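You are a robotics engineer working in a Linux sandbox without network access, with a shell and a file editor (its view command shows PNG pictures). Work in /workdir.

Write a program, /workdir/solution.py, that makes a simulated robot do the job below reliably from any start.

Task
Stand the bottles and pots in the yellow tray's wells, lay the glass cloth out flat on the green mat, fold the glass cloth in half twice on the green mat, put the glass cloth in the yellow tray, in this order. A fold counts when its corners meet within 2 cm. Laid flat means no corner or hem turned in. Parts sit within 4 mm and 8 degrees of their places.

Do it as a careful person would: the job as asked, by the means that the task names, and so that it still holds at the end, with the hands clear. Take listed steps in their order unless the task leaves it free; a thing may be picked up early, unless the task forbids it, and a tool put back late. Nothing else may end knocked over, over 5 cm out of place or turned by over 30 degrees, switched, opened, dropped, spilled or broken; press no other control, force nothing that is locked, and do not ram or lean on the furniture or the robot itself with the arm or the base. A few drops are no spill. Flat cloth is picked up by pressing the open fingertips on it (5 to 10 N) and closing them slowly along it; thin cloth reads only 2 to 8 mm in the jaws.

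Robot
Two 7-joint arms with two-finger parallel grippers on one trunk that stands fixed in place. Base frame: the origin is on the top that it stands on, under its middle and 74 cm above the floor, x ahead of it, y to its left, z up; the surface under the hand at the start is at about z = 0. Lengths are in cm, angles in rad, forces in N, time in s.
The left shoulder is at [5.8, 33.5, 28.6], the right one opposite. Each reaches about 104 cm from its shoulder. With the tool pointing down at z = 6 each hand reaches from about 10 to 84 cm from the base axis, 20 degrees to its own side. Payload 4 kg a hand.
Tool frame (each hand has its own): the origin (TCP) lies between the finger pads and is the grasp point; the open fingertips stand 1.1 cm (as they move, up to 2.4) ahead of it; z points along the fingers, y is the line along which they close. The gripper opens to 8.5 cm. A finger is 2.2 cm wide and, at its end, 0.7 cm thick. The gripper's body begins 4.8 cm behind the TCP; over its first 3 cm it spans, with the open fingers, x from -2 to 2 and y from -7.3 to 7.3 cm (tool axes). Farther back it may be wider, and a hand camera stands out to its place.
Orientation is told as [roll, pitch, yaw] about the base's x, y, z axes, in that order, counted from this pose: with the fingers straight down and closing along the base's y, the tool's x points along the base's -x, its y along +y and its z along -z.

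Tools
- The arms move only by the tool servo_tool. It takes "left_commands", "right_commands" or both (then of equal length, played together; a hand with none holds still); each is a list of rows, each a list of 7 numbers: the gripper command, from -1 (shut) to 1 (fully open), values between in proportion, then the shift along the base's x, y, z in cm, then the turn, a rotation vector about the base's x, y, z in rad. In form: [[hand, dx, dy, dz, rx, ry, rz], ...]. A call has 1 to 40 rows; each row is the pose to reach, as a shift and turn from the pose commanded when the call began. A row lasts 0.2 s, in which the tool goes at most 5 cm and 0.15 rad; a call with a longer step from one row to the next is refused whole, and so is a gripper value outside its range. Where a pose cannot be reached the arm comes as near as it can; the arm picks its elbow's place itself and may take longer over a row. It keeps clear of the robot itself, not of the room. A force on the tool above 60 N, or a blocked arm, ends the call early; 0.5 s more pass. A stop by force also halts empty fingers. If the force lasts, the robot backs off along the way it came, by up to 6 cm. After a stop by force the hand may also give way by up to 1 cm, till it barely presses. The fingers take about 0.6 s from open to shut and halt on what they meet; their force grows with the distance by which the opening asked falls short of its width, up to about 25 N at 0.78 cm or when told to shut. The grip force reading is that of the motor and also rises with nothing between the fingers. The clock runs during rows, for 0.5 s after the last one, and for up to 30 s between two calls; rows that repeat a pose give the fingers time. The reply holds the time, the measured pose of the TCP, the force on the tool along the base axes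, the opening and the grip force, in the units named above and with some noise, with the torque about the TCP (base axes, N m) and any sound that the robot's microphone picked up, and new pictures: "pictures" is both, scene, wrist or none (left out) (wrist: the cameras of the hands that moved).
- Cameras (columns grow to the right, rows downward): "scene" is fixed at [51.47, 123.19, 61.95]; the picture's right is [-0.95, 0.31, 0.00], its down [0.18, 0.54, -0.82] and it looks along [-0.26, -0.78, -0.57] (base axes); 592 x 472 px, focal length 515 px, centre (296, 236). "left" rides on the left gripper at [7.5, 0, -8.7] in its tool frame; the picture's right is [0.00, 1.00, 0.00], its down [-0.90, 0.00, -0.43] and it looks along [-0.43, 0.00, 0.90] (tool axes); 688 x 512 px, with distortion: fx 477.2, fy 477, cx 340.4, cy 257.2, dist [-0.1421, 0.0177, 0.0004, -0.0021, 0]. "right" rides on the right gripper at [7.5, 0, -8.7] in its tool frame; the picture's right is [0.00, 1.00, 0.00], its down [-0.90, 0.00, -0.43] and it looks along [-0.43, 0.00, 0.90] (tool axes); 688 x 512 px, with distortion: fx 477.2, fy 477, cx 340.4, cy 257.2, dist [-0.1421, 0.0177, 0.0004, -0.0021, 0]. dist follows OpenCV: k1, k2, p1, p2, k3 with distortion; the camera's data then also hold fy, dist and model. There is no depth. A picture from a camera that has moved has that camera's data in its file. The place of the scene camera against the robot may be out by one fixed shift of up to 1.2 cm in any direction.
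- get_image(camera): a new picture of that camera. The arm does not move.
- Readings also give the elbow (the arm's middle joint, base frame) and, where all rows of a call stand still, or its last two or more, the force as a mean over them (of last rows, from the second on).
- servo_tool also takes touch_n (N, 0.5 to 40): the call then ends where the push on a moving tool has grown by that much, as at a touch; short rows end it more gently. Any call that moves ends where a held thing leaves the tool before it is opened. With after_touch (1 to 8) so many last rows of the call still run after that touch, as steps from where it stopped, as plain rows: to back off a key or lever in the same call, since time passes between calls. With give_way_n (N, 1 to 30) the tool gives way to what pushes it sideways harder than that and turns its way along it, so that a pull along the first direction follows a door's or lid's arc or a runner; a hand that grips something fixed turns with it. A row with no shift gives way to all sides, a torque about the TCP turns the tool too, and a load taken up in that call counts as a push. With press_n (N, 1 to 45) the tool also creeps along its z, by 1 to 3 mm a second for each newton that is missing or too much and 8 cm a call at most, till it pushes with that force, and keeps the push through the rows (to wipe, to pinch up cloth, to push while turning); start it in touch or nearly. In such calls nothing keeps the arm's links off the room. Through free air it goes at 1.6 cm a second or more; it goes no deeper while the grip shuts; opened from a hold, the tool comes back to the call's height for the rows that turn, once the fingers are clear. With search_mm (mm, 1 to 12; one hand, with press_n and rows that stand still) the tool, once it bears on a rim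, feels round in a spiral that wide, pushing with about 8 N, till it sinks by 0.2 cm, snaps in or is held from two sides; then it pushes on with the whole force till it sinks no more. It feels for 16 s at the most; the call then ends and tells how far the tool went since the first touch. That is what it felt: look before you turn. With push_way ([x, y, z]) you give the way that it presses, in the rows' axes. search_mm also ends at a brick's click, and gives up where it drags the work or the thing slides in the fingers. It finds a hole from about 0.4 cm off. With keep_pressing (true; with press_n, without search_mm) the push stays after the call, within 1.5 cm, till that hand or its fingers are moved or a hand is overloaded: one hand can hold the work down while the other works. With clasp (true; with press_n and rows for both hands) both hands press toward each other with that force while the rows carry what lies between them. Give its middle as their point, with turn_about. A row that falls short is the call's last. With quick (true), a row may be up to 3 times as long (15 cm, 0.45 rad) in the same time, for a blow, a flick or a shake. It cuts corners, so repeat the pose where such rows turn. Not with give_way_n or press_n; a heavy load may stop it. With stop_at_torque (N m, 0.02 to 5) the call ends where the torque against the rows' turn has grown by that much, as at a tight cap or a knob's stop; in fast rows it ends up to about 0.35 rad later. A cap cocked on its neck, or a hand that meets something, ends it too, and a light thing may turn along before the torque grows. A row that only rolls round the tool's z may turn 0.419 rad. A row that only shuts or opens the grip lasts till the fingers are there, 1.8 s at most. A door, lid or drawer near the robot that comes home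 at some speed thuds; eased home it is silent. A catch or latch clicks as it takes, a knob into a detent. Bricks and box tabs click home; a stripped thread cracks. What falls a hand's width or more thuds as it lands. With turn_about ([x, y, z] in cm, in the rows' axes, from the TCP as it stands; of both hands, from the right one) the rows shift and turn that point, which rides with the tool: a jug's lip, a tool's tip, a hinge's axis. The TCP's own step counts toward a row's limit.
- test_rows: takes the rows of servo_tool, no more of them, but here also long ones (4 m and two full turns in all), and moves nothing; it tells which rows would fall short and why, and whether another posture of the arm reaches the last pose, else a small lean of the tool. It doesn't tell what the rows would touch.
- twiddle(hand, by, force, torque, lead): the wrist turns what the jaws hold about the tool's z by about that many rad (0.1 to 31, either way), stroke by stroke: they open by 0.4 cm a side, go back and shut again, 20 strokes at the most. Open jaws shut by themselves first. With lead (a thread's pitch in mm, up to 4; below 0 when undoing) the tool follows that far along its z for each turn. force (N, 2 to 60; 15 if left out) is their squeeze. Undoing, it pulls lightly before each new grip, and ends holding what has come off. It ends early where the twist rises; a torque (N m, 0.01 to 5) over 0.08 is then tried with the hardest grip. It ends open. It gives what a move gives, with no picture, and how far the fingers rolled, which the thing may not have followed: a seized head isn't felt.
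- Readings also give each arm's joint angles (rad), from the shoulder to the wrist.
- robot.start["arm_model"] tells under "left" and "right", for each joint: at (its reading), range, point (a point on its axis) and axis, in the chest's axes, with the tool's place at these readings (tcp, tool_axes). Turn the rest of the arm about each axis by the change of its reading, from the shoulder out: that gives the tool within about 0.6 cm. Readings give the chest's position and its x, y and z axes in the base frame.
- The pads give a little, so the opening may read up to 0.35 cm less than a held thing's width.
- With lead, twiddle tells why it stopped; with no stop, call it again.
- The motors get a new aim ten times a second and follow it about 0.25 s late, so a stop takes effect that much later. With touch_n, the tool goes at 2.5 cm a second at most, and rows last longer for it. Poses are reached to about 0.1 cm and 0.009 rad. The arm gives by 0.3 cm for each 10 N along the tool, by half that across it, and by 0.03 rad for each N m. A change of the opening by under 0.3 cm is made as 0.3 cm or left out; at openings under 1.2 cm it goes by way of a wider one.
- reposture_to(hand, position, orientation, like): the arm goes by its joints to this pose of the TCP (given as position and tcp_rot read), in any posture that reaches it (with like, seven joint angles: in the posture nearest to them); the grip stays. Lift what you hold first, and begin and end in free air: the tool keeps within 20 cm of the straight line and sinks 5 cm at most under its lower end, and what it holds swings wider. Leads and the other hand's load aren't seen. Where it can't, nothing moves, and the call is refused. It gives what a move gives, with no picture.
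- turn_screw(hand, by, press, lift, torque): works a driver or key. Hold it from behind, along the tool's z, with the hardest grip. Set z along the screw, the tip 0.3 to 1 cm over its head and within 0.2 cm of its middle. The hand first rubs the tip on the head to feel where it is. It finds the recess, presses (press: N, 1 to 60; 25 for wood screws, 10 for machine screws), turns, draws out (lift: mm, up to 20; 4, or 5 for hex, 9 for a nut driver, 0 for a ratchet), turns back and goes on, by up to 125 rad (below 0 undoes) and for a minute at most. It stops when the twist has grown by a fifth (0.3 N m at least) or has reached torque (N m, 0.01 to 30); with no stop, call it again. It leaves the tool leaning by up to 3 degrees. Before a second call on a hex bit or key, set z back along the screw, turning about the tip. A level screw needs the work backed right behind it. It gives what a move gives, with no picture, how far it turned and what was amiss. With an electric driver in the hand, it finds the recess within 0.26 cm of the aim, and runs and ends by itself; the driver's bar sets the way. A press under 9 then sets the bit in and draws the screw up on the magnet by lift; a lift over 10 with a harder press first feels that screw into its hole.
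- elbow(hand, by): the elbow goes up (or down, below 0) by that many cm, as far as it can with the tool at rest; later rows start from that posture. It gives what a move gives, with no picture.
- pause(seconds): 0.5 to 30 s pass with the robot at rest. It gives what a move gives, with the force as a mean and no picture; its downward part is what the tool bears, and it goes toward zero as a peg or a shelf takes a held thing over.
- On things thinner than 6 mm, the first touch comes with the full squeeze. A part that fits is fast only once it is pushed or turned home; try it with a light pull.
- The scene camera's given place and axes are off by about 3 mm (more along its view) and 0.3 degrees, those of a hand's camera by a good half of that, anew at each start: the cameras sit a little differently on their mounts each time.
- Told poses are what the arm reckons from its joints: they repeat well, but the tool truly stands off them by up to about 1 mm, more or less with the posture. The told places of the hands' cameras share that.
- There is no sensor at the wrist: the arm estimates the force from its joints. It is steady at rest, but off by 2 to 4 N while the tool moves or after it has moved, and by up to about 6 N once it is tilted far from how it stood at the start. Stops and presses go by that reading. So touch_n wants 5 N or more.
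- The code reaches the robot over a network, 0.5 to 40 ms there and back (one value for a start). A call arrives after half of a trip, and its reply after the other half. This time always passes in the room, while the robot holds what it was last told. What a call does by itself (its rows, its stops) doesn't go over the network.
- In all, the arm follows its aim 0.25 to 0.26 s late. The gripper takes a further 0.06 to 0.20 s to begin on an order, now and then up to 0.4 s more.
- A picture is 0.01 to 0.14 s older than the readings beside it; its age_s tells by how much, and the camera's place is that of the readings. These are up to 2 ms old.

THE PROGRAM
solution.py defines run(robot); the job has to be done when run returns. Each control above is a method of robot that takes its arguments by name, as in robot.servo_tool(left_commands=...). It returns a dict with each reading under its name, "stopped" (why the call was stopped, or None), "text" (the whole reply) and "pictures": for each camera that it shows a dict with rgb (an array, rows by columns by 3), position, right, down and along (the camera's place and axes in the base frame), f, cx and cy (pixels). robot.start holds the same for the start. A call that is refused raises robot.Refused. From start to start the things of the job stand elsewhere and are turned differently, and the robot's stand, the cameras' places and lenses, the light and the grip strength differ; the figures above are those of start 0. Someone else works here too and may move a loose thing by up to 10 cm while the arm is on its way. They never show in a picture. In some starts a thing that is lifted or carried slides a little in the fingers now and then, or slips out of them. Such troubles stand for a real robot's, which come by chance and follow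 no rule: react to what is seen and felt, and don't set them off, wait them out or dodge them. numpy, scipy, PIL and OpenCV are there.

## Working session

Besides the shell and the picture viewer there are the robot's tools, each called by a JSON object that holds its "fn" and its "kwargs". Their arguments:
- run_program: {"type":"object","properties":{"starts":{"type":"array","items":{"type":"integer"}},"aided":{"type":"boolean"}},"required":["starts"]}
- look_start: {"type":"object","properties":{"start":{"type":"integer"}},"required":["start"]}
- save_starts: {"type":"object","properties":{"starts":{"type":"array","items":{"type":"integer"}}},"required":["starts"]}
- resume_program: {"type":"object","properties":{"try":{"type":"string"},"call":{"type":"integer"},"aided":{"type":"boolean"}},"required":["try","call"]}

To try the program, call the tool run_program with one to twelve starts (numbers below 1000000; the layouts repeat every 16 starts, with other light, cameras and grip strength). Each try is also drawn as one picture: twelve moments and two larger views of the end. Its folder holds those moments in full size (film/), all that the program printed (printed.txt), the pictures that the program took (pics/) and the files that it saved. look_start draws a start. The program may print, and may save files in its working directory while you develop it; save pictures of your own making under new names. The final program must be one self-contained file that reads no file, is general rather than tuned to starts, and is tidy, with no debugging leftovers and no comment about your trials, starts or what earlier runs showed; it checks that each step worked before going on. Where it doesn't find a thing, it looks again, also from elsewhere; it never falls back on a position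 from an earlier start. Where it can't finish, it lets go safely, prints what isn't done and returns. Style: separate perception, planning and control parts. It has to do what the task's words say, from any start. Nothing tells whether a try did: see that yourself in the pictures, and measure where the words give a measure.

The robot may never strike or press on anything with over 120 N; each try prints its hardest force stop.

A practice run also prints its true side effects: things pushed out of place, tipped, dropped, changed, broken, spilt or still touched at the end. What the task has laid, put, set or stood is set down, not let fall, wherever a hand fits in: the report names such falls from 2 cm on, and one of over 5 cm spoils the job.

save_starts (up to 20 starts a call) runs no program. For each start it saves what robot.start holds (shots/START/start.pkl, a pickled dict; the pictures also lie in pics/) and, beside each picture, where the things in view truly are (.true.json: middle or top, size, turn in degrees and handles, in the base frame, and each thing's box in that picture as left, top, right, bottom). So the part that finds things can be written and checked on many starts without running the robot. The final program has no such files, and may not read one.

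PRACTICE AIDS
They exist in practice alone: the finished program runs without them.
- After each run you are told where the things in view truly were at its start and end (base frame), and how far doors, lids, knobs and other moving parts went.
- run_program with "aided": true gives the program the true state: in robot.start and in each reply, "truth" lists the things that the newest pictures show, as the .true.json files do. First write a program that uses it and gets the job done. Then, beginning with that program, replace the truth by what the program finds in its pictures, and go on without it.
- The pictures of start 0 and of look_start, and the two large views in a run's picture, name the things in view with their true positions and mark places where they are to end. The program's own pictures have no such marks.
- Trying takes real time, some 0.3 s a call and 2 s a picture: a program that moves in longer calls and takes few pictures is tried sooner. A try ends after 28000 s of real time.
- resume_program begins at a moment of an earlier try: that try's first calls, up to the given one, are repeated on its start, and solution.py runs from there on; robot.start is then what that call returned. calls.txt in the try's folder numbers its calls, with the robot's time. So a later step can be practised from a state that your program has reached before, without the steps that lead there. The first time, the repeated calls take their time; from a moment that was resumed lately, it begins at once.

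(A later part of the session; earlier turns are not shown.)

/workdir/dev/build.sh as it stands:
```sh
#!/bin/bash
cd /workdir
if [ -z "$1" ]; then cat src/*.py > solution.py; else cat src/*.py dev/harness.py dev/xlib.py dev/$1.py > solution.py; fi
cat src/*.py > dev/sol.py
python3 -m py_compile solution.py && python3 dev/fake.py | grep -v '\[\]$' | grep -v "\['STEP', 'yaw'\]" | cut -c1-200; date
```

```bash
cd /workdir; dev/build.sh; wc -l solution.py; cd dev; python3 lg2.py '070*' | fold -w 250 | head -150
```

```text
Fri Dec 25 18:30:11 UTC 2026
2181 solution.py
070_start44 !a hand did not get there (stopped in row 4 T241 | v28 A294 pair(3/3) r1.9>h0 p38/19 | v31 A344 pair(3/3) r2.1>h2 p45/38 | v34 A547 31.7x23.0 m1.4 b19/0/13/18 single(3) r-2.6>h-1 p26 | v36 A680 hem(3/4) r6.3>h2 p26/19 | v39 A882 pair(4/4)
 r1.5>h2 p26/70 | v42 A915 29.2x31.4 m2.0 b-0/3/13/24 hem(3/3) r3.4>M0 p35/19 | v45 A969 31.2x31.6 m2.3 b5/9/6/33 F0 iron(40,29) | v47 A981 31.5x31.7 m2.2 b5/6/9/32 F0 iron(40,52) | v49 A986 31.5x31.7 m2.2 b5/6/3/32 F0 iron(16,51) | v51 A984 31.6x31.
6 m2.4 b5/6/2/34 F0 iron(16,51) | v53 A986 31.6x31.7 m2.3 b6/6/2/33 F0 x1 hem(3/4) r6.8>h1 p29/13 LOST19/0 !the cloth is not in the fingers | v56 A971 31.1x31.7 m2.2 b5/13/1/32 F0 iron(42,28) | v58 A960 31.7x31.7 m2.2 b5/5/1/30 F0 slide | v60 A968 31
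.3x31.5 m2.5 b4/7/1/35 F0 iron(16,50) | v62 A970 31.3x31.5 m2.5 b4/7/2/35 F0 iron(16,50) | v64 A993 31.5x31.6 m0.6 b6/5/1/7 F0 o3 o2 o-1 o9[10,13] x1 hem(3/3) r5.0>M0 p29/19 | v72 A978 31.2x31.5 m1.1 b5/6/0/13 F0 iron(16,50) | v74 A993 31.4x31.7 m0.4
 b5/5/0/4 F0 o5[6,11] o2 o-1 o8[4,13] crimp(13,27) | v80 A991 31.6x31.7 m0.5 b-0/7/1/5 F0 o4 o1 o-1 o8[6,13] crimp(12,50) | v86 A986 31.7x31.7 m0.3 b0/5/1/5 F0 o4 o1 o-1 o7[4,12] x2 hem(3/3) r5.2>M0 p26/16 | v93 A994 31.4x31.8 m0.9 b-0/7/1/11 F0 iron
(16,50) | v95 A1004 31.6x31.8 m0.4 b-0/6/1/5 F0 o2 o2 o-2 o2 crease r0.0>M0 p32/26 ELBOW-9 ELBOW-9 ELBOW-10 ELBOW-11 ELBOW-11 ELBOW-11 ELBOW-11 ELBOW-11 | v102 A505 15.9x31.9 m0.3 b3/2/2/5 F1 g1.0 slide | v104 A460 31.7x15.9 m0.3 b4/2/1/2 F1 g1.4 sli
de | v106 A455 31.7x15.9 m0.3 b4/2/2/1 F1 g1.4 edge[0.19,0.19] ELBOW-9 ELBOW-9 | v107 A256 16.0x16.1 m0.6 b8/1/3/3 F2 g1.5 ELBOW-11 slide | v110 A209 15.8x16.1 m0.6 b7/3/2/4 F2 g1.2 edge[0.45] | v112 A245 15.9x15.4 m0.3 b2/5/3/2 F2 g0.7 done
070_start45 T243 | v26 A227 pair(2/4) r-0.7>h0 <stopped in row 3 (left hand): the force on the > p65/20 | v29 A398 pair(4/3) r4.7>h2 p61/20 | v32 A615 pair(4/4) r4.2>h-1 p20/20 | v35 A936 31.1x30.4 m1.9 b3/5/7/24 x1 hem(4/3) r3.9>M0 p27/17 | v38 A971
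 31.0x31.6 m1.4 b-3/7/5/18 F0 iron(14,50) | v40 A991 31.4x31.6 m0.5 b-0/7/4/5 F0 o6[1,12] o10[5,15] o-1 o-2 crimp(41,29) | v46 A990 31.4x31.7 m0.6 b0/8/4/4 F0 o6[2,13] o4 o-1 o-2 crimp(17,25) | v52 A985 31.4x31.4 m0.5 b-1/6/4/5 F0 o8[2,13] o3 o-2 o-2
 crimp(16,24) | v58 A984 31.4x31.5 m0.5 b-1/7/4/5 F0 slide | v60 A979 31.3x31.4 m0.5 b-1/8/3/7 F0 o6[4,13] o2 o-1 o-3 crimp(42,27) | v66 A980 31.4x31.4 m0.6 b-0/9/3/6 F0 o6[3,13] o1 o-1 o-2 crease r0.0>M0 p54/20 | v73 A503 15.8x31.8 m0.4 b0/4/5/3 F1 
g1.0 slide | v75 A454 31.7x15.8 m0.3 b3/1/3/5 F1 g1.2 edge[0.2,0.2] ELBOW-9 ELBOW-9 | v76 A254 15.8x16.0 m0.3 b3/1/3/3 F2 g1.3 ELBOW-11 slide | v79 A206 15.8x16.0 m0.2 b2/1/2/3 F2 g1.1 edge[1.09] | v81 A242 15.7x15.4 m0.2 b3/2/2/3 F2 g1.0 done
070_start46 T224 | v25 A333 pair(diag 3/2) r4.6>h2 p20/16 | v28 A770 hem(4/3) r6.6>M0 p20/16 | v32 A948 31.0x31.2 m1.5 b20/9/1/8 F0 slide <slip> | v34 A973 31.1x31.4 m0.8 b9/8/2/7 F0 iron(16,28) <None right hand out of reach, approached as far> | v37
 A988 31.5x31.6 m0.5 b-1/5/3/8 F0 o-0 o1 o-0 o0 crease r0.0>M0 p20/20 | v44 A506 15.9x31.9 m0.3 b2/2/5/3 F1 g0.8 slide | v46 A456 31.7x15.8 m0.3 b3/2/1/5 F1 g1.0 edge[0.2,0.28] ELBOW-9 ELBOW-9 | v47 A258 15.9x16.2 m0.4 b6/1/4/5 F2 g1.1 ELBOW-11 slide
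 | v50 A208 15.8x16.1 m0.3 b4/1/3/4 F2 g1.0 edge[0.48] | v52 A245 15.9x15.4 m0.2 b3/3/3/2 F2 g0.6 done
070_start47 T211 | v25 A330 pair(diag 3/2) r4.6>h2 p19/26 | v28 A844 hem(3/3) r6.7>M0 p26/19 | v31 A981 31.1x31.6 m0.5 b4/7/3/0 F0 o6 o0 o-0 o0 crease r0.0>M0 p19/26 | v38 A497 15.7x31.7 m0.3 b2/4/3/4 F1 g0.4 slide <slip> | v40 A448 31.7x15.8 m0.2 b4
/4/1/3 F1 g1.0 slide | v42 A450 31.7x15.8 m0.3 b4/2/2/3 F1 g0.8 edge[0.26,0.19] ELBOW-9 ELBOW-9 | v43 A251 15.8x15.9 m0.4 b7/-0/2/2 F2 g0.5 ELBOW-11 slide <slip> | v46 A201 15.8x15.9 m0.4 b6/2/2/3 F2 g0.6 edge[0.45] | v48 A240 15.7x15.3 m0.2 b1/3/2/3
 F2 g0.8 done
070_start48 T215 | v25 A262 pair(2/3) r-0.8>h0 p79/61 | v28 A421 pair(2/4) r3.0>h2 p29/14 | v31 A737 hem(4/4) r6.8>M0 p22/22 | v35 A965 31.1x31.4 m1.7 b18/1/6/10 F0 iron(15,27) | v37 A972 31.2x31.4 m0.8 b5/1/5/9 F0 iron(13,49) | v39 A978 31.4x31.3 m0
.6 b6/1/5/1 F0 o2 o0 o4[3,12] o2 crease r0.0>M0 p22/22 | v46 A506 15.9x31.8 m0.8 b9/4/6/1 pair(diag 13/10) r5.0>h0 p25/61 | v49 A442 14.1x31.6 m0.9 b6/1/5/8 hem(diag 3/3) r6.7>h2 p40/22 | v52 A957 x2 hem(4/4) r2.1>M0 p22/14 | v55 A940 31.1x31.1 m2.6 
b21/9/2/36 F0 iron(14,29) | v57 A949 F0 slide <slip> | v59 A961 F0 iron(39,28) | v61 A967 F0 iron(15,49) | v63 A972 31.4x31.3 m2.5 b-3/4/2/36 F0 iron(15,50) | v66 A955 31.6x31.2 m2.2 b-2/4/2/31 F0 hem(4/4) r6.9>h1 p36/0 p0 LOST36/0 !the cloth is not 
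in the fingers | v69 A958 31.2x31.3 m2.3 b-2/8/1/32 F0 iron(13,52) | v72 A401 x3 single(4) r1.2>h1 p25 | v74 A496 pair(8/3) r-1.5>h0 p29/25 | v77 A668 pair(4/4) r4.5>h1 p29/0 p14 | v80 A942 F0 x1 hem(4/3) r4.8>M0 p22/25 | v84 A985 31.3x31.6 m1.1 b6/0
/8/10 F0 iron(15,48) <slip> | v86 A986 31.4x31.7 m0.7 b9/0/9/-1 F0 iron(15,26) <slip> <None right hand out of reach, approached as far> | v88 A966 31.2x31.5 m0.6 b8/2/7/1 F0 slide | v90 A980 31.2x31.5 m0.6 b5/0/9/1 F0 iron(39,50) | v92 A994 31.5x31.6
 m0.3 b3/0/4/0 F0 o2 o1 o3[2,11] o4 crease r0.0>M0 p22/22 | v99 A506 15.9x31.8 m0.2 b3/2/3/3 F1 g1.1 slide | v101 A462 31.7x15.8 m0.2 b3/1/2/2 F1 g1.1 slide <slip> | v103 A456 31.7x15.8 m0.2 b3/1/3/3 F1 g1.1 edge[0.25,0.32] ELBOW-10 ELBOW-10 | v104 A
253 15.9x16.0 m0.6 b8/1/3/4 F2 g1.3 ELBOW-11 slide <slip> | v107 A207 15.8x15.8 m0.5 b8/1/2/3 F2 g1.4 edge[0.47] | v109 A242 15.6x15.5 m0.3 b1/4/1/2 F2 g1.1 done
070_start49 T205 | v25 A251 pair(4/3) r1.4>h2 p75/20 | v28 A186 pair(1/4) r1.4>h2 p32/23 | v31 A228 single(3) r3.1>h1 p67 | v33 A263 pair(diag 2/3) r4.7>h0 p32/61 | v36 A403 pair(3/3) r4.9>h2 p35/20 | v39 A840 hem(3/3) r5.1>M0 p23/17 | v42 A977 31.0x
31.6 m0.8 b4/12/1/9 F0 iron(40,27) | v44 A982 31.2x31.6 m0.6 b5/3/1/9 F0 iron(16,48) | v46 A985 31.3x31.6 m0.3 b4/4/2/4 F0 o4 o-0 o3 o9[8,17] crimp(13,51) | v52 A975 31.3x31.6 m0.7 b4/4/1/11 F0 o4 o0 o4 o7[12,13] x2 hem(4/4) r6.9>h1 p20/17 | v59 A880
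 hem(3/4) r2.6>M0 p23/29 | v63 A971 31.0x31.5 m0.9 b10/3/10/7 F0 iron(16,24) | v65 A983 31.6x31.5 m0.7 b2/4/10/8 F0 slide <None right hand out of reach, approached as far> <None right hand out of reach, approached as far> | v67 A977 31.4x31.3 m1.1 b4
/4/16/6 F0 iron(39,48) <slip> | v69 A945 30.0x31.3 m1.0 b4/1/13/6 hem(4/3) r4.8>M0 p20/20 | v72 A971 31.0x31.5 m1.1 b1/4/11/14 F0 iron(38,48) | v74 A982 31.4x31.4 m1.1 b1/5/4/13 F0 iron(16,47) | v76 A989 31.4x31.5 m0.4 b4/4/5/2 F0 o0 o1 o7[2,15] o4 c
rimp(39,52) | v82 A991 31.5x31.5 m0.6 b3/4/8/2 F0 o1 o1 o7[5,15] o3 hem(3/3) r6.8>M0 p17/23 | v89 A963 30.9x31.3 m0.9 b0/3/8/12 F0 iron(16,48) | v91 A979 31.2x31.5 m0.6 b3/4/7/4 F0 o0 o-0 o6[2,14] o3 crimp(36,52) | v97 A985 31.5x31.4 m0.4 b2/4/6/4 F0
 o1 o0 o8[1,16] o2 crimp(37,53) | v103 A983 31.4x31.4 m0.5 b2/4/7/4 F0 o-0 o-0 o7[3,15] o2 hem(4/3) r6.7>M0 p17/20 | v110 A983 31.3x31.5 m0.4 b4/5/6/2 F0 o0 o0 o7[2,15] o5[4,11] crimp(41,51) | v116 A986 31.4x31.4 m0.5 b5/4/7/3 F0 o1 o2 o7[2,15] o4[5,
10] crimp(41,51) | v122 A987 31.4x31.5 m0.5 b5/4/7/2 F0 o0 o2 o7[3,15] o4[5,10] x2 hem(3/4) r6.7>M0 p17/23 LOST0/23 !the cloth is not in the fingers | v129 A983 31.3x31.6 m1.0 b13/4/8/-0 F0 iron(17,28) | v132 A987 31.6x31.6 m0.5 b3/4/7/0 F0 slide | v
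134 A981 31.4x31.3 m0.5 b5/4/8/2 F0 o0[7,4] o1 o5[4,13] o4 crimp(41,49) | v140 A997 31.6x31.6 m0.5 b4/4/8/1 F0 o-0 o1 o7[5,15] o3 crimp(42,50) | v146 A994 31.6x31.5 m0.5 b4/4/7/1 F0 o1 o2 o7[4,15] o3 x4 hem(3/3) r6.8>h1 p20/20 | v153 A961 hem(4/4) r6
.8>M0 p0/20 p12 <slip> LOST0/20 | v156 A528 pair(3/5) r3.9>h0 p0/20 p0 LOST0/20 !the cloth is not in the fingers | v159 A547 single(4) r4.2>h1 p23 | v161 A501 pair(4/4) r1.4>h2 p32/29 | v164 A787 hem(3/3) r6.3>M0 p23/17 | v167 A948 30.4x31.4 m1.0 b10
/10/4/4 x1 hem(3/3) r5.0>M0 p29/23 | v170 A972 31.0x31.5 m0.8 b7/9/2/4 F0 iron(38,24) | v172 A981 31.2x31.5 m0.6 b7/4/1/4 F0 o4[8,8] o1 o-0 o8[9,15] crimp(15,22) | v178 A975 31.1x31.5 m0.3 b1/4/1/4 F0 o4 o-1 o-2 o8[10,15] crimp(15,48) | v184 A982 31.
1x31.6 m0.7 b2/4/2/9 F0 o2 o1 o-1 o6[10,13] crimp(14,49) | v190 A978 31.1x31.6 m0.5 b2/4/2/6 F0 o2 o-0 o-1 o8[9,15] crease r0.0>M0 p32/20 not done:
070_start50 !the pigment pot is no longer where it stoo T270 | v30 A284 pair(3/1) r-0.1>h2 p3/61 p0 LOST0/61 !the cloth is not in the fingers | v33 A345 single(4) r1.2>h1 p29 | v35 A697 single(3) r-1.2>h-1 p29 | v37 A511 pair(5/3) r3.2>h2 p41/23 | v4
0 A550 single(4) r0.2>h-1 p32 | v42 A657 hem(3/3) r6.4>h2 p23/23 | v45 A721 pair(3/1) r3.2>h0 p20/52 | v48 A955 hem(3/4) r6.8>M0 p20/20 | v51 A969 30.9x31.6 m1.1 b9/4/0/14 F0 iron(15,28) | v53 A973 31.2x31.4 m1.0 b4/6/1/14 F0 iron(16,49) | v56 A954 3
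1.4x31.5 m0.6 b6/4/1/8 F0 slide | v58 A973 31.2x31.3 m0.7 b2/5/1/10 F0 o0 o10[4,15] o5 o2[9,4] crimp(40,26) | v64 A985 31.3x31.5 m0.6 b1/7/0/8 F0 slide | v66 A970 31.3x31.1 m0.7 b3/9/1/10 F0 o1 o12[13,18] o4 o2 crimp(41,26) | v72 A983 31.3x31.5 m0.5 
b1/6/0/8 F0 slide | v74 A971 31.4x31.1 m0.7 b4/8/1/10 F0 o0 o11[11,15] o3 o2[7,5] crimp(16,51) | v80 A988 31.4x31.6 m0.6 b3/5/1/9 F0 o1 o11[7,16] o5 o1 x1 hem(4/4) r4.9>M0 p20/35 | v87 A975 31.4x31.6 m1.7 b25/4/0/18 F0 iron(16,27) | v89 A982 31.4x31.
6 m1.5 b4/6/0/19 F0 iron(15,48) | v91 A987 31.5x31.6 m1.0 b3/5/0/12 F0 iron(13,50) | v93 A994 31.6x31.7 m0.4 b3/5/0/5 F0 o3 o10[3,15] o4 o2 crimp(39,27) | v99 A996 31.6x31.7 m0.6 b4/8/1/5 F0 slide | v101 A989 31.6x31.5 m0.8 b4/9/-0/6 F0 o3 o12[8,17] 
o4 o1 crimp(41,26) | v107 A1000 31.6x31.8 m1.0 b3/14/1/6 F0 o2 o-0[10,4] o4 o1 x1 hem(4/3) r6.9>M0 p20/43 | v114 A982 31.2x31.8 m1.4 b6/12/1/17 F0 iron(40,27) | v116 A992 31.4x31.8 m1.1 b6/5/1/15 F0 iron(16,49) | v118 A992 31.4x31.7 m1.0 b6/5/1/13 F0
 iron(16,49) | v120 A993 31.4x31.7 m1.0 b6/5/0/12 F0 o3[6,2] o2 o5 o1 x3 hem(4/3) r6.6>h2 p29/20 | v127 A851 hem(4/2) r6.7>M0 p23/12 p12 <slip> LOST23/0 | v130 A350 x1 single(3) r0.6>h1 p72 | v132 A417 pair(2/4) r3.8>h-1 p35/20 | v135 A788 x2 hem(3/4
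) r3.2>h0 p17/29 | v138 A973 x1 hem(4/4) r1.1>M0 p29/23 | v141 A967 F0 iron(40,27) | v143 A971 F0 iron(16,49) | v145 A974 31.3x31.7 m2.2 b1/8/1/32 F0 iron(16,49) | v147 A983 31.3x31.7 m1.4 b1/7/1/18 F0 x1 hem(4/3) r4.7>M0 p29/20 | v150 A977 31.4x31.7
 m2.0 b7/8/2/27 F0 iron(15,49) | v153 A990 31.5x31.7 m0.8 b7/6/1/11 F0 o6[7,9] o10[3,16] o1 o1[8,4] crimp(13,28) | v159 A981 31.5x31.7 m0.9 b-1/8/1/12 F0 iron(11,51) | v161 A985 31.6x31.8 m0.8 b0/7/1/11 F0 slide | v163 A980 31.4x31.6 m1.4 b1/16/1/13 
F0 iron(39,29) not done:
070_start51 !the gel coat pot is no longer where it sto T227 | v28 A292 pair(3/2) r0.1>h0 p32/41 | v31 A317 single(1) r1.2>h1 p24 | v33 A474 pair(2/4) r1.0>h2 p24/12 p0 LOST24/0 !the cloth is not in the fingers | v36 A527 pair(3/4) r1.4>h2 p44/20 | v
39 A861 28.1x31.1 m1.3 b9/9/9/10 hem(4/3) r4.3>M0 p24/27 | v42 A964 30.7x31.7 m0.6 b7/2/6/9 F0 iron(12,49) | v44 A976 31.4x31.6 m0.9 b10/2/6/1 F0 iron(15,26) <None right hand out of reach, approached as far> | v46 A960 31.6x31.6 m0.3 b-1/3/5/2 F0 sli
de <None right hand out of reach, approached as far> <None right hand out of reach, approached as far> | v48 A987 31.6x31.4 m0.4 b1/2/5/3 F0 o10[5,12] o-1 o-0 o4 crimp(14,26) | v54 A995 31.6x31.6 m0.3 b2/3/6/2 F0 o10[4,12] o0 o-1 o3 x2 hem(3/3) r6.5>
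M0 p20/24 | v61 A990 31.4x31.7 m1.3 b16/3/6/-1 F0 iron(17,28) | v63 A1001 31.6x31.7 m0.3 b4/2/6/-0 F0 o1 o-0 o-1 o3 crease r0.0>M0 p20/24 | v70 A509 16.0x31.9 m0.2 b1/3/2/2 F1 g0.6 slide | v72 A462 31.7x15.9 m0.2 b2/2/1/3 F1 g0.7 slide | v74 A457 31.
7x15.9 m0.2 b2/1/2/4 F1 g0.6 edge[0.2,0.2] ELBOW-9 ELBOW-10 | v75 A256 16.0x16.0 m0.7 b8/2/2/4 F2 g1.3 ELBOW-11 slide | v78 A208 15.8x16.1 m0.7 b8/2/1/3 F2 g1.2 edge[0.44] | v80 A246 15.8x15.6 m0.3 b2/5/2/2 F2 g0.8 done
070_start52 T223 | v25 A406 single(3) r-1.6>h-1 p43 | v27 A377 pair(4/4) r2.5>h2 p32/49 | v30 A364 single(4) r0.8>h-1 p40 | v32 A387 pair(7/4) r2.5>h2 p32/32 | v35 A598 pair(4/3) r3.3>h0 p23/20 | v38 A944 hem(1/3) r3.6>M0 p23/20 | v41 A961 F0 iron(14
,52) | v43 A988 31.5x31.6 m2.0 b-2/2/-0/30 F0 iron(14,52) | v45 A961 31.1x31.5 m2.6 b1/2/0/37 F0 x2 hem(3/3) r6.9>h1 p16/20 | v48 A956 29.6x31.4 m1.5 b8/2/22/-3 hem(3/4) r4.9>M0 p20/20 | v51 A981 31.1x31.6 m1.3 b17/4/7/-3 F0 iron(16,28) <None right h
and out of reach, approached as far> | v53 A994 31.6x31.6 m0.4 b6/3/5/-2 F0 slide <slip> | v55 A980 31.4x31.3 m0.7 b7/1/9/-1 F0 iron(40,50) | v57 A998 31.6x31.6 m0.4 b6/2/4/-1 F0 o-1 o-0 o1 o2 crease r0.0>M0 p20/20 | v64 A508 15.9x31.9 m0.2 b4/2/2/2 
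F1 g0.7 slide | v66 A454 31.7x15.9 m0.2 b1/2/3/2 F1 g0.6 edge[0.2,0.29] | v67 A256 15.9x16.1 m0.2 b3/4/4/2 F2 g1.7 ELBOW-10 slide | v70 A208 15.8x16.1 m0.2 b3/2/3/2 F2 g1.7 edge[0.36] | v72 A245 16.0x15.4 m0.4 b5/6/5/5 F2 g2.5 done
070_start53 !the gel coat pot is no longer where it sto T252 | v29 A280 pair(3/3) r1.9>h0 p68/20 | v32 A540 pair(4/3) r3.6>h1 p71/20 | v35 A733 pair(5/1) r5.0>h0 p83/36 | v38 A730 pair(3/3) r4.4>h2 p0/20 p0 LOST0/20 !the cloth is not in the fingers |
 v41 A714 single(3) r4.1>h1 p20 | v43 A436 pair(4/4) r1.4>h2 p0/48 p9 <slip> LOST0/20 | v46 A580 pair(3/3) r0.5>h0 p36/24 | v49 A897 x1 hem(3/3) r4.2>h2 p15/32 | v52 A933 30.6x31.1 m2.1 b10/-1/28/-2 F0 x1 hem(3/4) r5.2>M0 p41/24 | v55 A983 31.4x31.4 
m0.6 b4/0/10/2 F0 iron(39,49) | v57 A981 31.3x31.4 m0.5 b4/0/6/1 F0 o-1 o0 o12[6,17] o2 crimp(41,50) | v63 A986 31.4x31.4 m0.4 b5/0/5/0 F0 o-0 o0 o-0 o3 crease r0.0>M0 p20/44 | v70 A504 15.8x31.9 m0.4 b3/2/7/2 F1 g1.2 slide <slip> | v72 A453 31.7x15.
8 m0.5 b1/2/2/8 F1 g1.2 edge[0.2,0.24] ELBOW-10 ELBOW-10 | v73 A254 15.7x16.2 m0.5 b5/1/7/6 F2 g1.3 slide <slip> | v76 A208 15.8x16.2 m0.3 b5/4/2/5 F2 g1.3 edge[0.65] | v78 A245 16.0x15.4 m0.7 b4/2/2/10 x2 single(18) r1.0>h1 p65 | v80 A223 pair(diag 
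12/3) r-1.3>h2 p59/48 | v83 A230 pair(diag 3/11) r4.5>h0 p20/44 | v86 A490 pair(diag 3/3) r3.6>h0 p41/20 | v89 A440 single(4) r1.1>h-1 p24 | v91 A369 pair(9/3) r2.8>h2 p44/53 <slip> | v94 A563 pair(1/5) r4.6>h2 p36/32 | v97 A623 pair(3/4) r3.5>h0 <st
opped in row 4 (right hand): the force on the> p32/0 p20 | v100 A950 30.9x31.3 m2.1 b2/4/2/26 F0 x1 hem(3/4) r4.4>M0 p27/32 | v103 A957 31.1x31.6 m2.6 b32/2/5/-2 F0 iron(14,25) | v105 A958 31.1x31.5 m2.4 b30/2/5/-2 F0 iron(14,25) | v107 A959 31.1x31.
5 m2.1 b26/2/5/-2 F0 hem(3/4) r6.7>M0 p24/36 | v110 A970 31.1x31.5 m1.6 b19/2/4/3 F0 iron(16,23) | v112 A967 31.1x31.5 m1.9 b19/1/4/4 F0 iron(16,23) | v114 A967 31.1x31.5 m1.9 b19/1/5/4 F0 x2 hem(4/3) r6.7>M0 p20/41 | v117 A991 31.6x31.6 m0.8 b8/3/4/
4 F0 iron(18,24) | v119 A994 31.5x31.6 m0.5 b4/2/4/5 F0 o7[6,13] o2 o6[0,11] o-2 crimp(14,25) | v125 A992 31.5x31.5 m0.5 b4/2/4/5 F0 o7[6,12] o2 o6[2,11] o-0 crimp(41,48) | v131 A989 31.5x31.5 m0.6 b5/1/7/5 F0 o6[7,12] o4 o1 o-2 crease r0.0>M0 p20/41
 | v138 A501 15.8x31.8 m0.2 b2/3/3/1 F1 g0.6 slide <slip> | v140 A454 31.7x15.8 m0.4 b1/1/2/4 F1 g1.7 edge[0.2,0.2] ELBOW-10 ELBOW-10 | v141 A255 15.9x16.1 m0.4 b2/2/4/4 F2 g2.5 slide <slip> | v144 A208 15.8x16.1 m0.2 b2/2/3/3 F2 g2.0 edge[1.16] | v1
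46 A244 15.8x15.5 m0.3 b2/0/2/4 F2 g2.2 done
070_start56 !the resin bottle did not find its well !the hardener bottle is no longer where it  !a hand did not get there (stopped in row 2 !the resin bottle is not in the hand !the hardener bottle is no longer where it  !the resin bottle is not in t
he hand !the resin bottle is no longer where it sto !the resin bottle is no longer where it sto !the resin bottle is no longer where it sto !the resin bottle is not in the hand !the resin bottle is not in the hand !the resin bottle is no longer where
 it sto !the resin bottle is no longer where it sto !the resin bottle is no longer where it sto !the resin bottle is not in the hand !the resin bottle is no longer where it sto !the resin bottle is no longer where it sto !the resin bottle is no longe
r where it sto !the resin bottle is no longer where it sto !the resin bottle is no longer where it sto !the resin bottle is no longer where it sto
070_start58 T250 | v26 A237 pair(3/3) r2.4>h-1 !the cloth is no longer where it lay | v28 A237 pair(5/3) r2.2>h0 p64/20 | v31 A400 pair(diag 3/5) r3.6>h2 p24/16 | v34 A550 pair(4/4) r4.6>h0 p24/20 | v37 A932 29.6x31.5 m1.2 b12/5/5/11 hem(3/3) r6.1>M0
 p20/24 | v40 A959 31.7x31.5 m0.4 b3/5/1/1 F0 o1 o-2 o-0 o-2 crease r0.0>M0 p20/20 | v47 A509 16.0x31.9 m0.3 b1/5/4/2 F1 g0.7 slide <slip> | v49 A462 31.7x15.9 m0.4 b2/1/1/4 F1 g1.5 slide | v51 A455 31.7x15.9 m0.2 b1/2/1/4 F1 g1.5 slide <slip> | v53 
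A453 31.7x15.9 m0.3 b2/1/2/3 F1 g1.4 edge[0.2,0.2] ELBOW-14 ELBOW-14 | v54 A251 15.8x16.0 m0.5 b3/1/6/4 F2 g0.8 slide | v57 A203 15.8x16.1 m0.2 b2/2/2/3 F2 g0.9 edge[0.44] | v59 A240 15.7x15.4 m0.9 b4/1/2/11 !the hands find no way to spread the cloth
 | v60 A240 15.7x15.4 m0.8 b3/2/2/9 !the hands find no way to spread the cloth | v61 A240 15.7x15.4 m0.7 b4/2/2/9 !the hands find no way to spread the cloth | v62 A240 15.7x15.4 m0.8 b4/2/2/9 !the hands find no way to spread the cloth | v63 A240 15.7
x15.4 m0.8 b3/2/2/10 !the hands find no way to spread the cloth | v64 A240 15.7x15.4 m0.7 b3/2/2/9 !the hands find no way to spread the cloth | v65 A240 15.7x15.4 m0.8 b4/2/2/9 !the hands find no way to spread the cloth | v66 A240 15.7x15.4 m0.8 b4/2
/2/10 !the hands find no way to spread the cloth | v67 A240 15.7x15.4 m0.8 b3/2/2/9 !the hands find no way to spread the cloth | v68 A240 15.7x15.4 m0.7 b4/2/3/10 !the hands find no way to spread the cloth | v69 A241 15.7x15.4 m0.8 b3/2/2/10 !the han
ds find no way to spread the cloth | v70 A240 15.7x15.4 m0.8 b3/2/2/9 !the hands find no way to spread the cloth | v71 A240 15.7x15.4 m0.8 b4/2/2/9 !the hands find no way to spread the cloth | v72 A240 15.7x15.4 m0.8 b4/2/3/9 !the hands find no way t
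o spread the cloth | v73 A240 15.7x15.4 m0.7 b3/2/2/9 !the hands find no way to spread the cloth | v74 A240 15.7x15.4 m0.7 b4/2/2/9 !the hands find no way to spread the cloth | v75 A240 15.7x15.4 m0.7 b4/2/2/9 !the hands find no way to spread the clo
th | v76 A240 15.7x15.4 m0.7 b4/2/2/9 !the hands find no way to spread the cloth | v77 A240 15.7x15.4 m0.8 b4/2/2/9 !the hands find no way to spread the cloth | v78 A241 15.7x15.4 m0.7 b4/2/2/9 !the hands find no way to spread the cloth | v79 A240 15
.7x15.4 m0.7 b4/2/2/9 !the hands find no way to spread the cloth | v80 A240 15.7x15.4 m0.7 b4/2/2/9 !the hands find no way to spread the cloth | v81 A240 15.7x15.4 m0.7 b4/2/2/10 !the hands find no way to spread the cloth | v82 A240 15.7x15.4 m0.7 b4
/2/2/9 !the hands find no way to spread the cloth | v83 A240 15.7x15.4 m0.7 b4/2/2/9 !the hands find no way to spread the cloth | v84 A240 15.7x15.4 m0.7 b4/2/2/9 !the hands find no way to spread the cloth | v85 A240 15.7x15.4 m0.7 b4/2/2/9 !the hand
s find no way to spread the cloth | v86 A240 15.7x15.4 m0.7 b4/2/2/9 !the hands find no way to spread the cloth | v87 A240 15.7x15.4 m0.7 b4/2/3/10 !the hands find no way to spread the cloth | v88 A240 15.7x15.4 m0.8 b4/2/2/9 !the hands find no way t
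o spread the cloth not done:
```

```bash
cd /workdir; head -c 9000 runs/070_start56/log.txt; ls runs/070_start56 runs/070_start56/pics | head -80
```

```text
[  5 12/10] find_mat () -> F([23.79 32.83] -0.000) 
[  7 17/17] find_tray () -> F([28.8  67.42] 0.001) 
[ 18 36/40] mount_error_from (F([28.8  67.42] 0.001)) -> ([-0.12  0.16  0.09 -0.   -0.    0.  ], F([28.6  67.53] 0.001)) 
[ 22 45/50] find_mat () -> F([23.63 32.88] 0.002) 
[ 26 52/63] find_tray () -> None 
[ 26 52/80] plan_holds (left, resin bottle, [11.92  6.29  0.  ], [17.81 59.62  0.4 ]) -> ((1.31, 0.00), (4.19, 0.00), 7.20) 
[ 36 72/95] take (left, resin bottle, (1.31, 0.00), 7.20) -> None (4.15, array([12.  ,  6.35,  5.27]), [([12.0, 6.4, 4.1], 0)])
[ 42 84/110]   . servo_tool stopped in row 3 (left hand): the force on the tool changed by as much as was asked; the comman  [17.59, 60.36, 8.93] [37.94, -44.98, 30.0]
[ 43 92/119]   . servo_tool stopped in row 3 (left hand): it sank and bears again, or is held from two sides; the commanded  [17.11, 60.13, 8.3] [37.94, -44.98, 30.0]
[ 43 92/119] insert TROUBLE the resin bottle did not find its well
[ 43 92/119] TROUBLE the resin bottle did not find its well; looking again
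[ 44 97/123]   . servo_tool stopped in row 25 (left hand): the held thing left the tool; the commanded pose is now the meas stopped in row 25 (left hand): the held thing left the tool; the commanded pose is now the measured one [31.97, 26.53, 8.31] [37.94, -44.98, 30.0]
[ 47 102/127] put_back (left, resin bottle, (([11.99  6.31  5.3 ], arr), ([11.99  6.31  6.8 ], arr), ([13.78  6.82  6.8 ], arr), ([15.53  7.44  6.8 ], arr), ([17.23  8.18  6.8 ], arr), ([18.87  9.03  6.8 ], arr))) -> None (5.44, array([31.93, 26.55, 15.03]), [([30.7, 34.2, 2.4], 90)])
[ 52 110/140] find_tray () -> F([28.86 68.64] -0.028) 
[ 54 119/167] find_tray () -> None 
[ 54 119/174] plan_holds (left, hardener bottle, [ 2.34 62.65  0.  ], [17.98 65.95  0.4 ]) -> ((4.95, 0.00), (4.42, 0.00), 5.60) 
[ 61 133/184] take TROUBLE the hardener bottle is no longer where it stood
[ 61 133/184] TROUBLE the hardener bottle is no longer where it stood; looking again
[ 67 142/194] find_tray () -> F([28.88 68.67] -0.028) 
[ 71 156/219] find_tray () -> None 
[ 71 156/227] plan_holds (left, pigment pot, [11.15 -7.26  0.  ], [18.12 70.47  0.4 ]) -> ((1.80, 0.00), (4.42, 0.00), 6.40) 
[ 80 173/241] take (left, pigment pot, (1.80, 0.00), 6.40) -> None (3.36, array([11.2 , -7.12,  4.66]), [([11.2, -7.1, 2.1], 0)])
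[ 82 179/247]   . servo_tool stopped in row 20 (left hand): the held thing left the tool; the commanded pose is now the meas stopped in row 20 (left hand): the held thing left the tool; the commanded pose is now the measured one [42.41, 18.33, 6.77] [37.94, -44.98, 30.0]
[ 82 179/247] TROUBLE a hand did not get there (stopped in row 20 (left hand): the held thing left the tool; the commanded pose is now the measured one); looking again
[ 89 189/257] find_tray () -> F([28.86 68.65] -0.029) 
[ 91 197/272] find_tray () -> F([28.86 68.72] -0.028) 
[ 91 197/278] plan_holds (left, gel coat pot, [ 3.27 73.2   0.  ], [18.27 76.32  0.4 ]) -> ((4.68, 0.00), (4.42, 0.00), 8.20) 
[101 215/291] take (left, gel coat pot, (4.68, 0.00), 8.20) -> None (5.16, array([ 3.35, 73.24,  4.6 ]), [([3.4, 73.3, 2.4], 0)])
[108 224/299] insert (gel coat pot, (4.42, 0.00)) -> None (6.43, array([18.41, 76.35, 11.78]), [([18.4, 76.4, 2.8], 0)])
[113 231/307] find_tray () -> None 
[113 231/310] plan_holds (left, resin bottle, [31.72 33.91  0.3 ], [17.84 61.13  0.4 ]) -> ((3.11, 0.00), (4.42, 0.00), 7.20) 
[122 247/321] take TROUBLE the resin bottle is not in the hand
[122 247/321] TROUBLE the resin bottle is not in the hand; looking again
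[129 258/331] find_tray () -> None 
[129 258/335] plan_holds (left, hardener bottle, [ 2.32 62.61  0.  ], [17.98 66.02  0.4 ]) -> ((4.95, 0.00), (4.42, 0.00), 5.60) 
[136 270/343] take TROUBLE the hardener bottle is no longer where it stood
[136 270/343] TROUBLE the hardener bottle is no longer where it stood; looking again
[142 280/352] find_tray () -> None 
[142 280/355] plan_holds (left, pigment pot, [42.22 16.19  0.3 ], [18.1  70.52  0.4 ]) -> ((2.59, 0.00), (4.42, 0.00), 6.40) 
[151 295/366] take (left, pigment pot, (2.59, 0.00), 6.40) -> None (3.31, array([42.05, 16.37,  4.98]), [([42.1, 16.4, 2.4], 0)])
[156 305/385]   . servo_tool stopped in row 8 (left hand): the force on the tool changed by as much as was asked; the comman  [18.24, 70.59, 5.98] [37.94, -44.98, 30.0]
[158 307/397] insert (pigment pot, (4.42, 0.00)) -> None (4.6, array([18.22, 70.63, 12.49]), [([18.2, 70.6, 2.5], 0)])
[162 312/425] find_tray () -> None 
[162 312/428] plan_holds (left, resin bottle, [31.64 33.93  0.3 ], [17.84 61.13  0.4 ]) -> ((3.11, 0.00), (4.42, 0.00), 7.20) 
[171 328/459] take TROUBLE the resin bottle is not in the hand
[171 328/459] TROUBLE the resin bottle is not in the hand; looking again
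[178 338/477] find_tray () -> None 
[178 338/480] plan_holds (left, hardener bottle, [ 2.34 62.66  0.  ], [17.98 66.02  0.4 ]) -> ((4.42, 0.00), (4.42, 0.00), 5.60) 
[187 355/503] take (left, hardener bottle, (4.42, 0.00), 5.60) -> None (2.59, array([ 2.39, 62.6 ,  4.66]), [([2.4, 62.7, 3.3], 1)])
[194 364/513] insert (hardener bottle, (4.42, 0.00)) -> None (3.84, array([18.09, 65.94, 13.94]), [([18.1, 66.1, 3.7], 0)])
[198 370/520] find_tray () -> None 
[198 370/521] plan_holds (left, resin bottle, [31.64 33.88  0.3 ], [17.84 61.13  0.4 ]) -> ((3.64, 0.00), (4.42, 0.00), 7.20) 
[201 377/526] take TROUBLE the resin bottle is no longer where it stood
[201 377/526] TROUBLE the resin bottle is no longer where it stood; looking again
[205 382/532] find_tray () -> None 
[207 387/538] plan_holds (right, resin bottle, [31.63 33.91  0.3 ], [37.61 26.89  0.3 ]) -> ((-0.03, -0.25), (5.73, -0.25), 7.20) 
[213 399/547] take TROUBLE the resin bottle is no longer where it stood
[213 399/547] bring_out TROUBLE the resin bottle is no longer where it stood
[213 399/547] TROUBLE the resin bottle is no longer where it stood; looking again
[220 412/557] find_tray () -> None 
[220 412/558] plan_holds (left, resin bottle, [31.65 33.92  0.3 ], [17.84 61.13  0.4 ]) -> ((3.64, 0.00), (4.42, 0.00), 7.20) 
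[223 419/564] take TROUBLE the resin bottle is no longer where it stood
[223 419/564] TROUBLE the resin bottle is no longer where it stood; looking again
[227 424/569] find_tray () -> None 
[227 424/571] plan_holds (left, resin bottle, [31.63 33.9   0.3 ], [17.84 61.13  0.4 ]) -> ((2.59, 0.00), (4.42, 0.00), 7.20) 
[236 439/581] take TROUBLE the resin bottle is not in the hand
[236 439/581] TROUBLE the resin bottle is not in the hand; looking again
[242 447/591] find_tray () -> None 
[242 447/593] plan_holds (left, resin bottle, [31.07 34.26  0.3 ], [17.84 61.13  0.4 ]) -> ((2.59, 0.00), (4.42, 0.00), 7.20) 
[251 462/604] take TROUBLE the resin bottle is not in the hand
[251 462/604] TROUBLE the resin bottle is not in the hand; looking again
[257 470/611] find_tray () -> None 
[257 470/613] plan_holds (left, resin bottle, [31.16 34.49  0.3 ], [17.84 61.13  0.4 ]) -> ((4.16, 0.00), (4.42, 0.00), 7.20) 
[260 478/618] take TROUBLE the resin bottle is no longer where it stood
[260 478/618] TROUBLE the resin bottle is no longer where it stood; looking again
[264 484/625] find_tray () -> None 
[266 488/630] plan_holds (right, resin bottle, [31.18 34.48  0.3 ], [37.61 26.89  0.3 ]) -> ((-0.03, -0.25), (5.73, -0.25), 7.20) 
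[272 500/641] take TROUBLE the resin bottle is no longer where it stood
[272 500/641] bring_out TROUBLE the resin bottle is no longer where it stood
[272 500/641] TROUBLE the resin bottle is no longer where it stood; looking again
[278 510/652] find_tray () -> None 
[278 510/653] plan_holds (left, resin bottle, [31.14 34.49  0.3 ], [17.84 61.13  0.4 ]) -> ((4.16, 0.00), (4.42, 0.00), 7.20) 
[281 519/660] take TROUBLE the resin bottle is no longer where it stood
[281 519/660] TROUBLE the resin bottle is no longer where it stood; looking again
[285 525/667] find_tray () -> None 
[285 525/668] plan_holds (left, resin bottle, [31.17 34.49  0.3 ], [17.84 61.13  0.4 ]) -> ((2.07, 0.00), (4.42, 0.00), 7.20) 
[295 542/684] take TROUBLE the resin bottle is not in the hand
[295 542/684] TROUBLE the resin bottle is not in the hand; looking again
[302 553/695] find_tray () -> None 
[302 553/696] plan_holds (left, resin bottle, [30.97 35.36  0.3 ], [17.84 61.13  0.4 ]) -> ((2.07, 0.00), (4.42, 0.00), 7.20) 
[306 562/703] take TROUBLE the resin bottle is no longer where it stood
[306 562/703] TROUBLE the resin bottle is no longer where it stood; looking again
[311 569/711] find_tray () -> None 
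[311 569/712] plan_holds (left, resin bottle, [30.98 35.36  0.3 ], [17.84 61.13  0.4 ]) -> ((4.68, 0.00), (4.42, 0.00), 7.20) 
[315 578/719] take TROUBLE the resin bottle is no longer where it stood
[315 578/719] TROUBLE the resin bottle is no longer where it stood; looking again
[320 584/728] find_tray () -> None 
[322 589/732] plan_holds (right, resin bottle, [30.95 35.35  0.3 ], [34.61 26.89  0.3 ]) -> ((2.33, -0.25), (2.85, -0.25), 7.20) 
[328 600/742] take TROUBLE the resin bottle is no longer wruns/070_start56:
calls.txt
film
film.png
log.txt
pics
printed.txt
solution.py
v001.pkl
v002.pkl
v003.pkl
v004.pkl
v005.pkl
v006.pkl
v007.pkl
v008.pkl
v009.pkl
v010.pkl
v011.pkl
v012.pkl
v013.pkl
v014.pkl
v015.pkl
v016.pkl
v017.pkl
v018.pkl
v019.pkl
v020.pkl
v021.pkl
v022.pkl
v023.pkl
v024.pkl
v025.pkl
v026.pkl
v027.pkl
v028.pkl
v029.pkl
v030.pkl
v031.pkl
v032.pkl
v033.pkl
v034.pkl
v035.pkl
v036.pkl
v037.pkl
v038.pkl
v039.pkl
v040.pkl
v041.pkl
v042.pkl
v043.pkl
v044.pkl
v045.pkl
v046.pkl
v047.pkl
v048.pkl
v049.pkl
v050.pkl
v051.pkl
v052.pkl
v053.pkl
v054.pkl
v055.pkl
v056.pkl
v057.pkl
v058.pkl
v059.pkl
v060.pkl
v061.pkl
v062.pkl
v063.pkl
v064.pkl
v065.pkl
v066.pkl
v067.pkl
v068.pkl
v069.pkl
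v070.pkl
v071.pkl
v072.pkl
```

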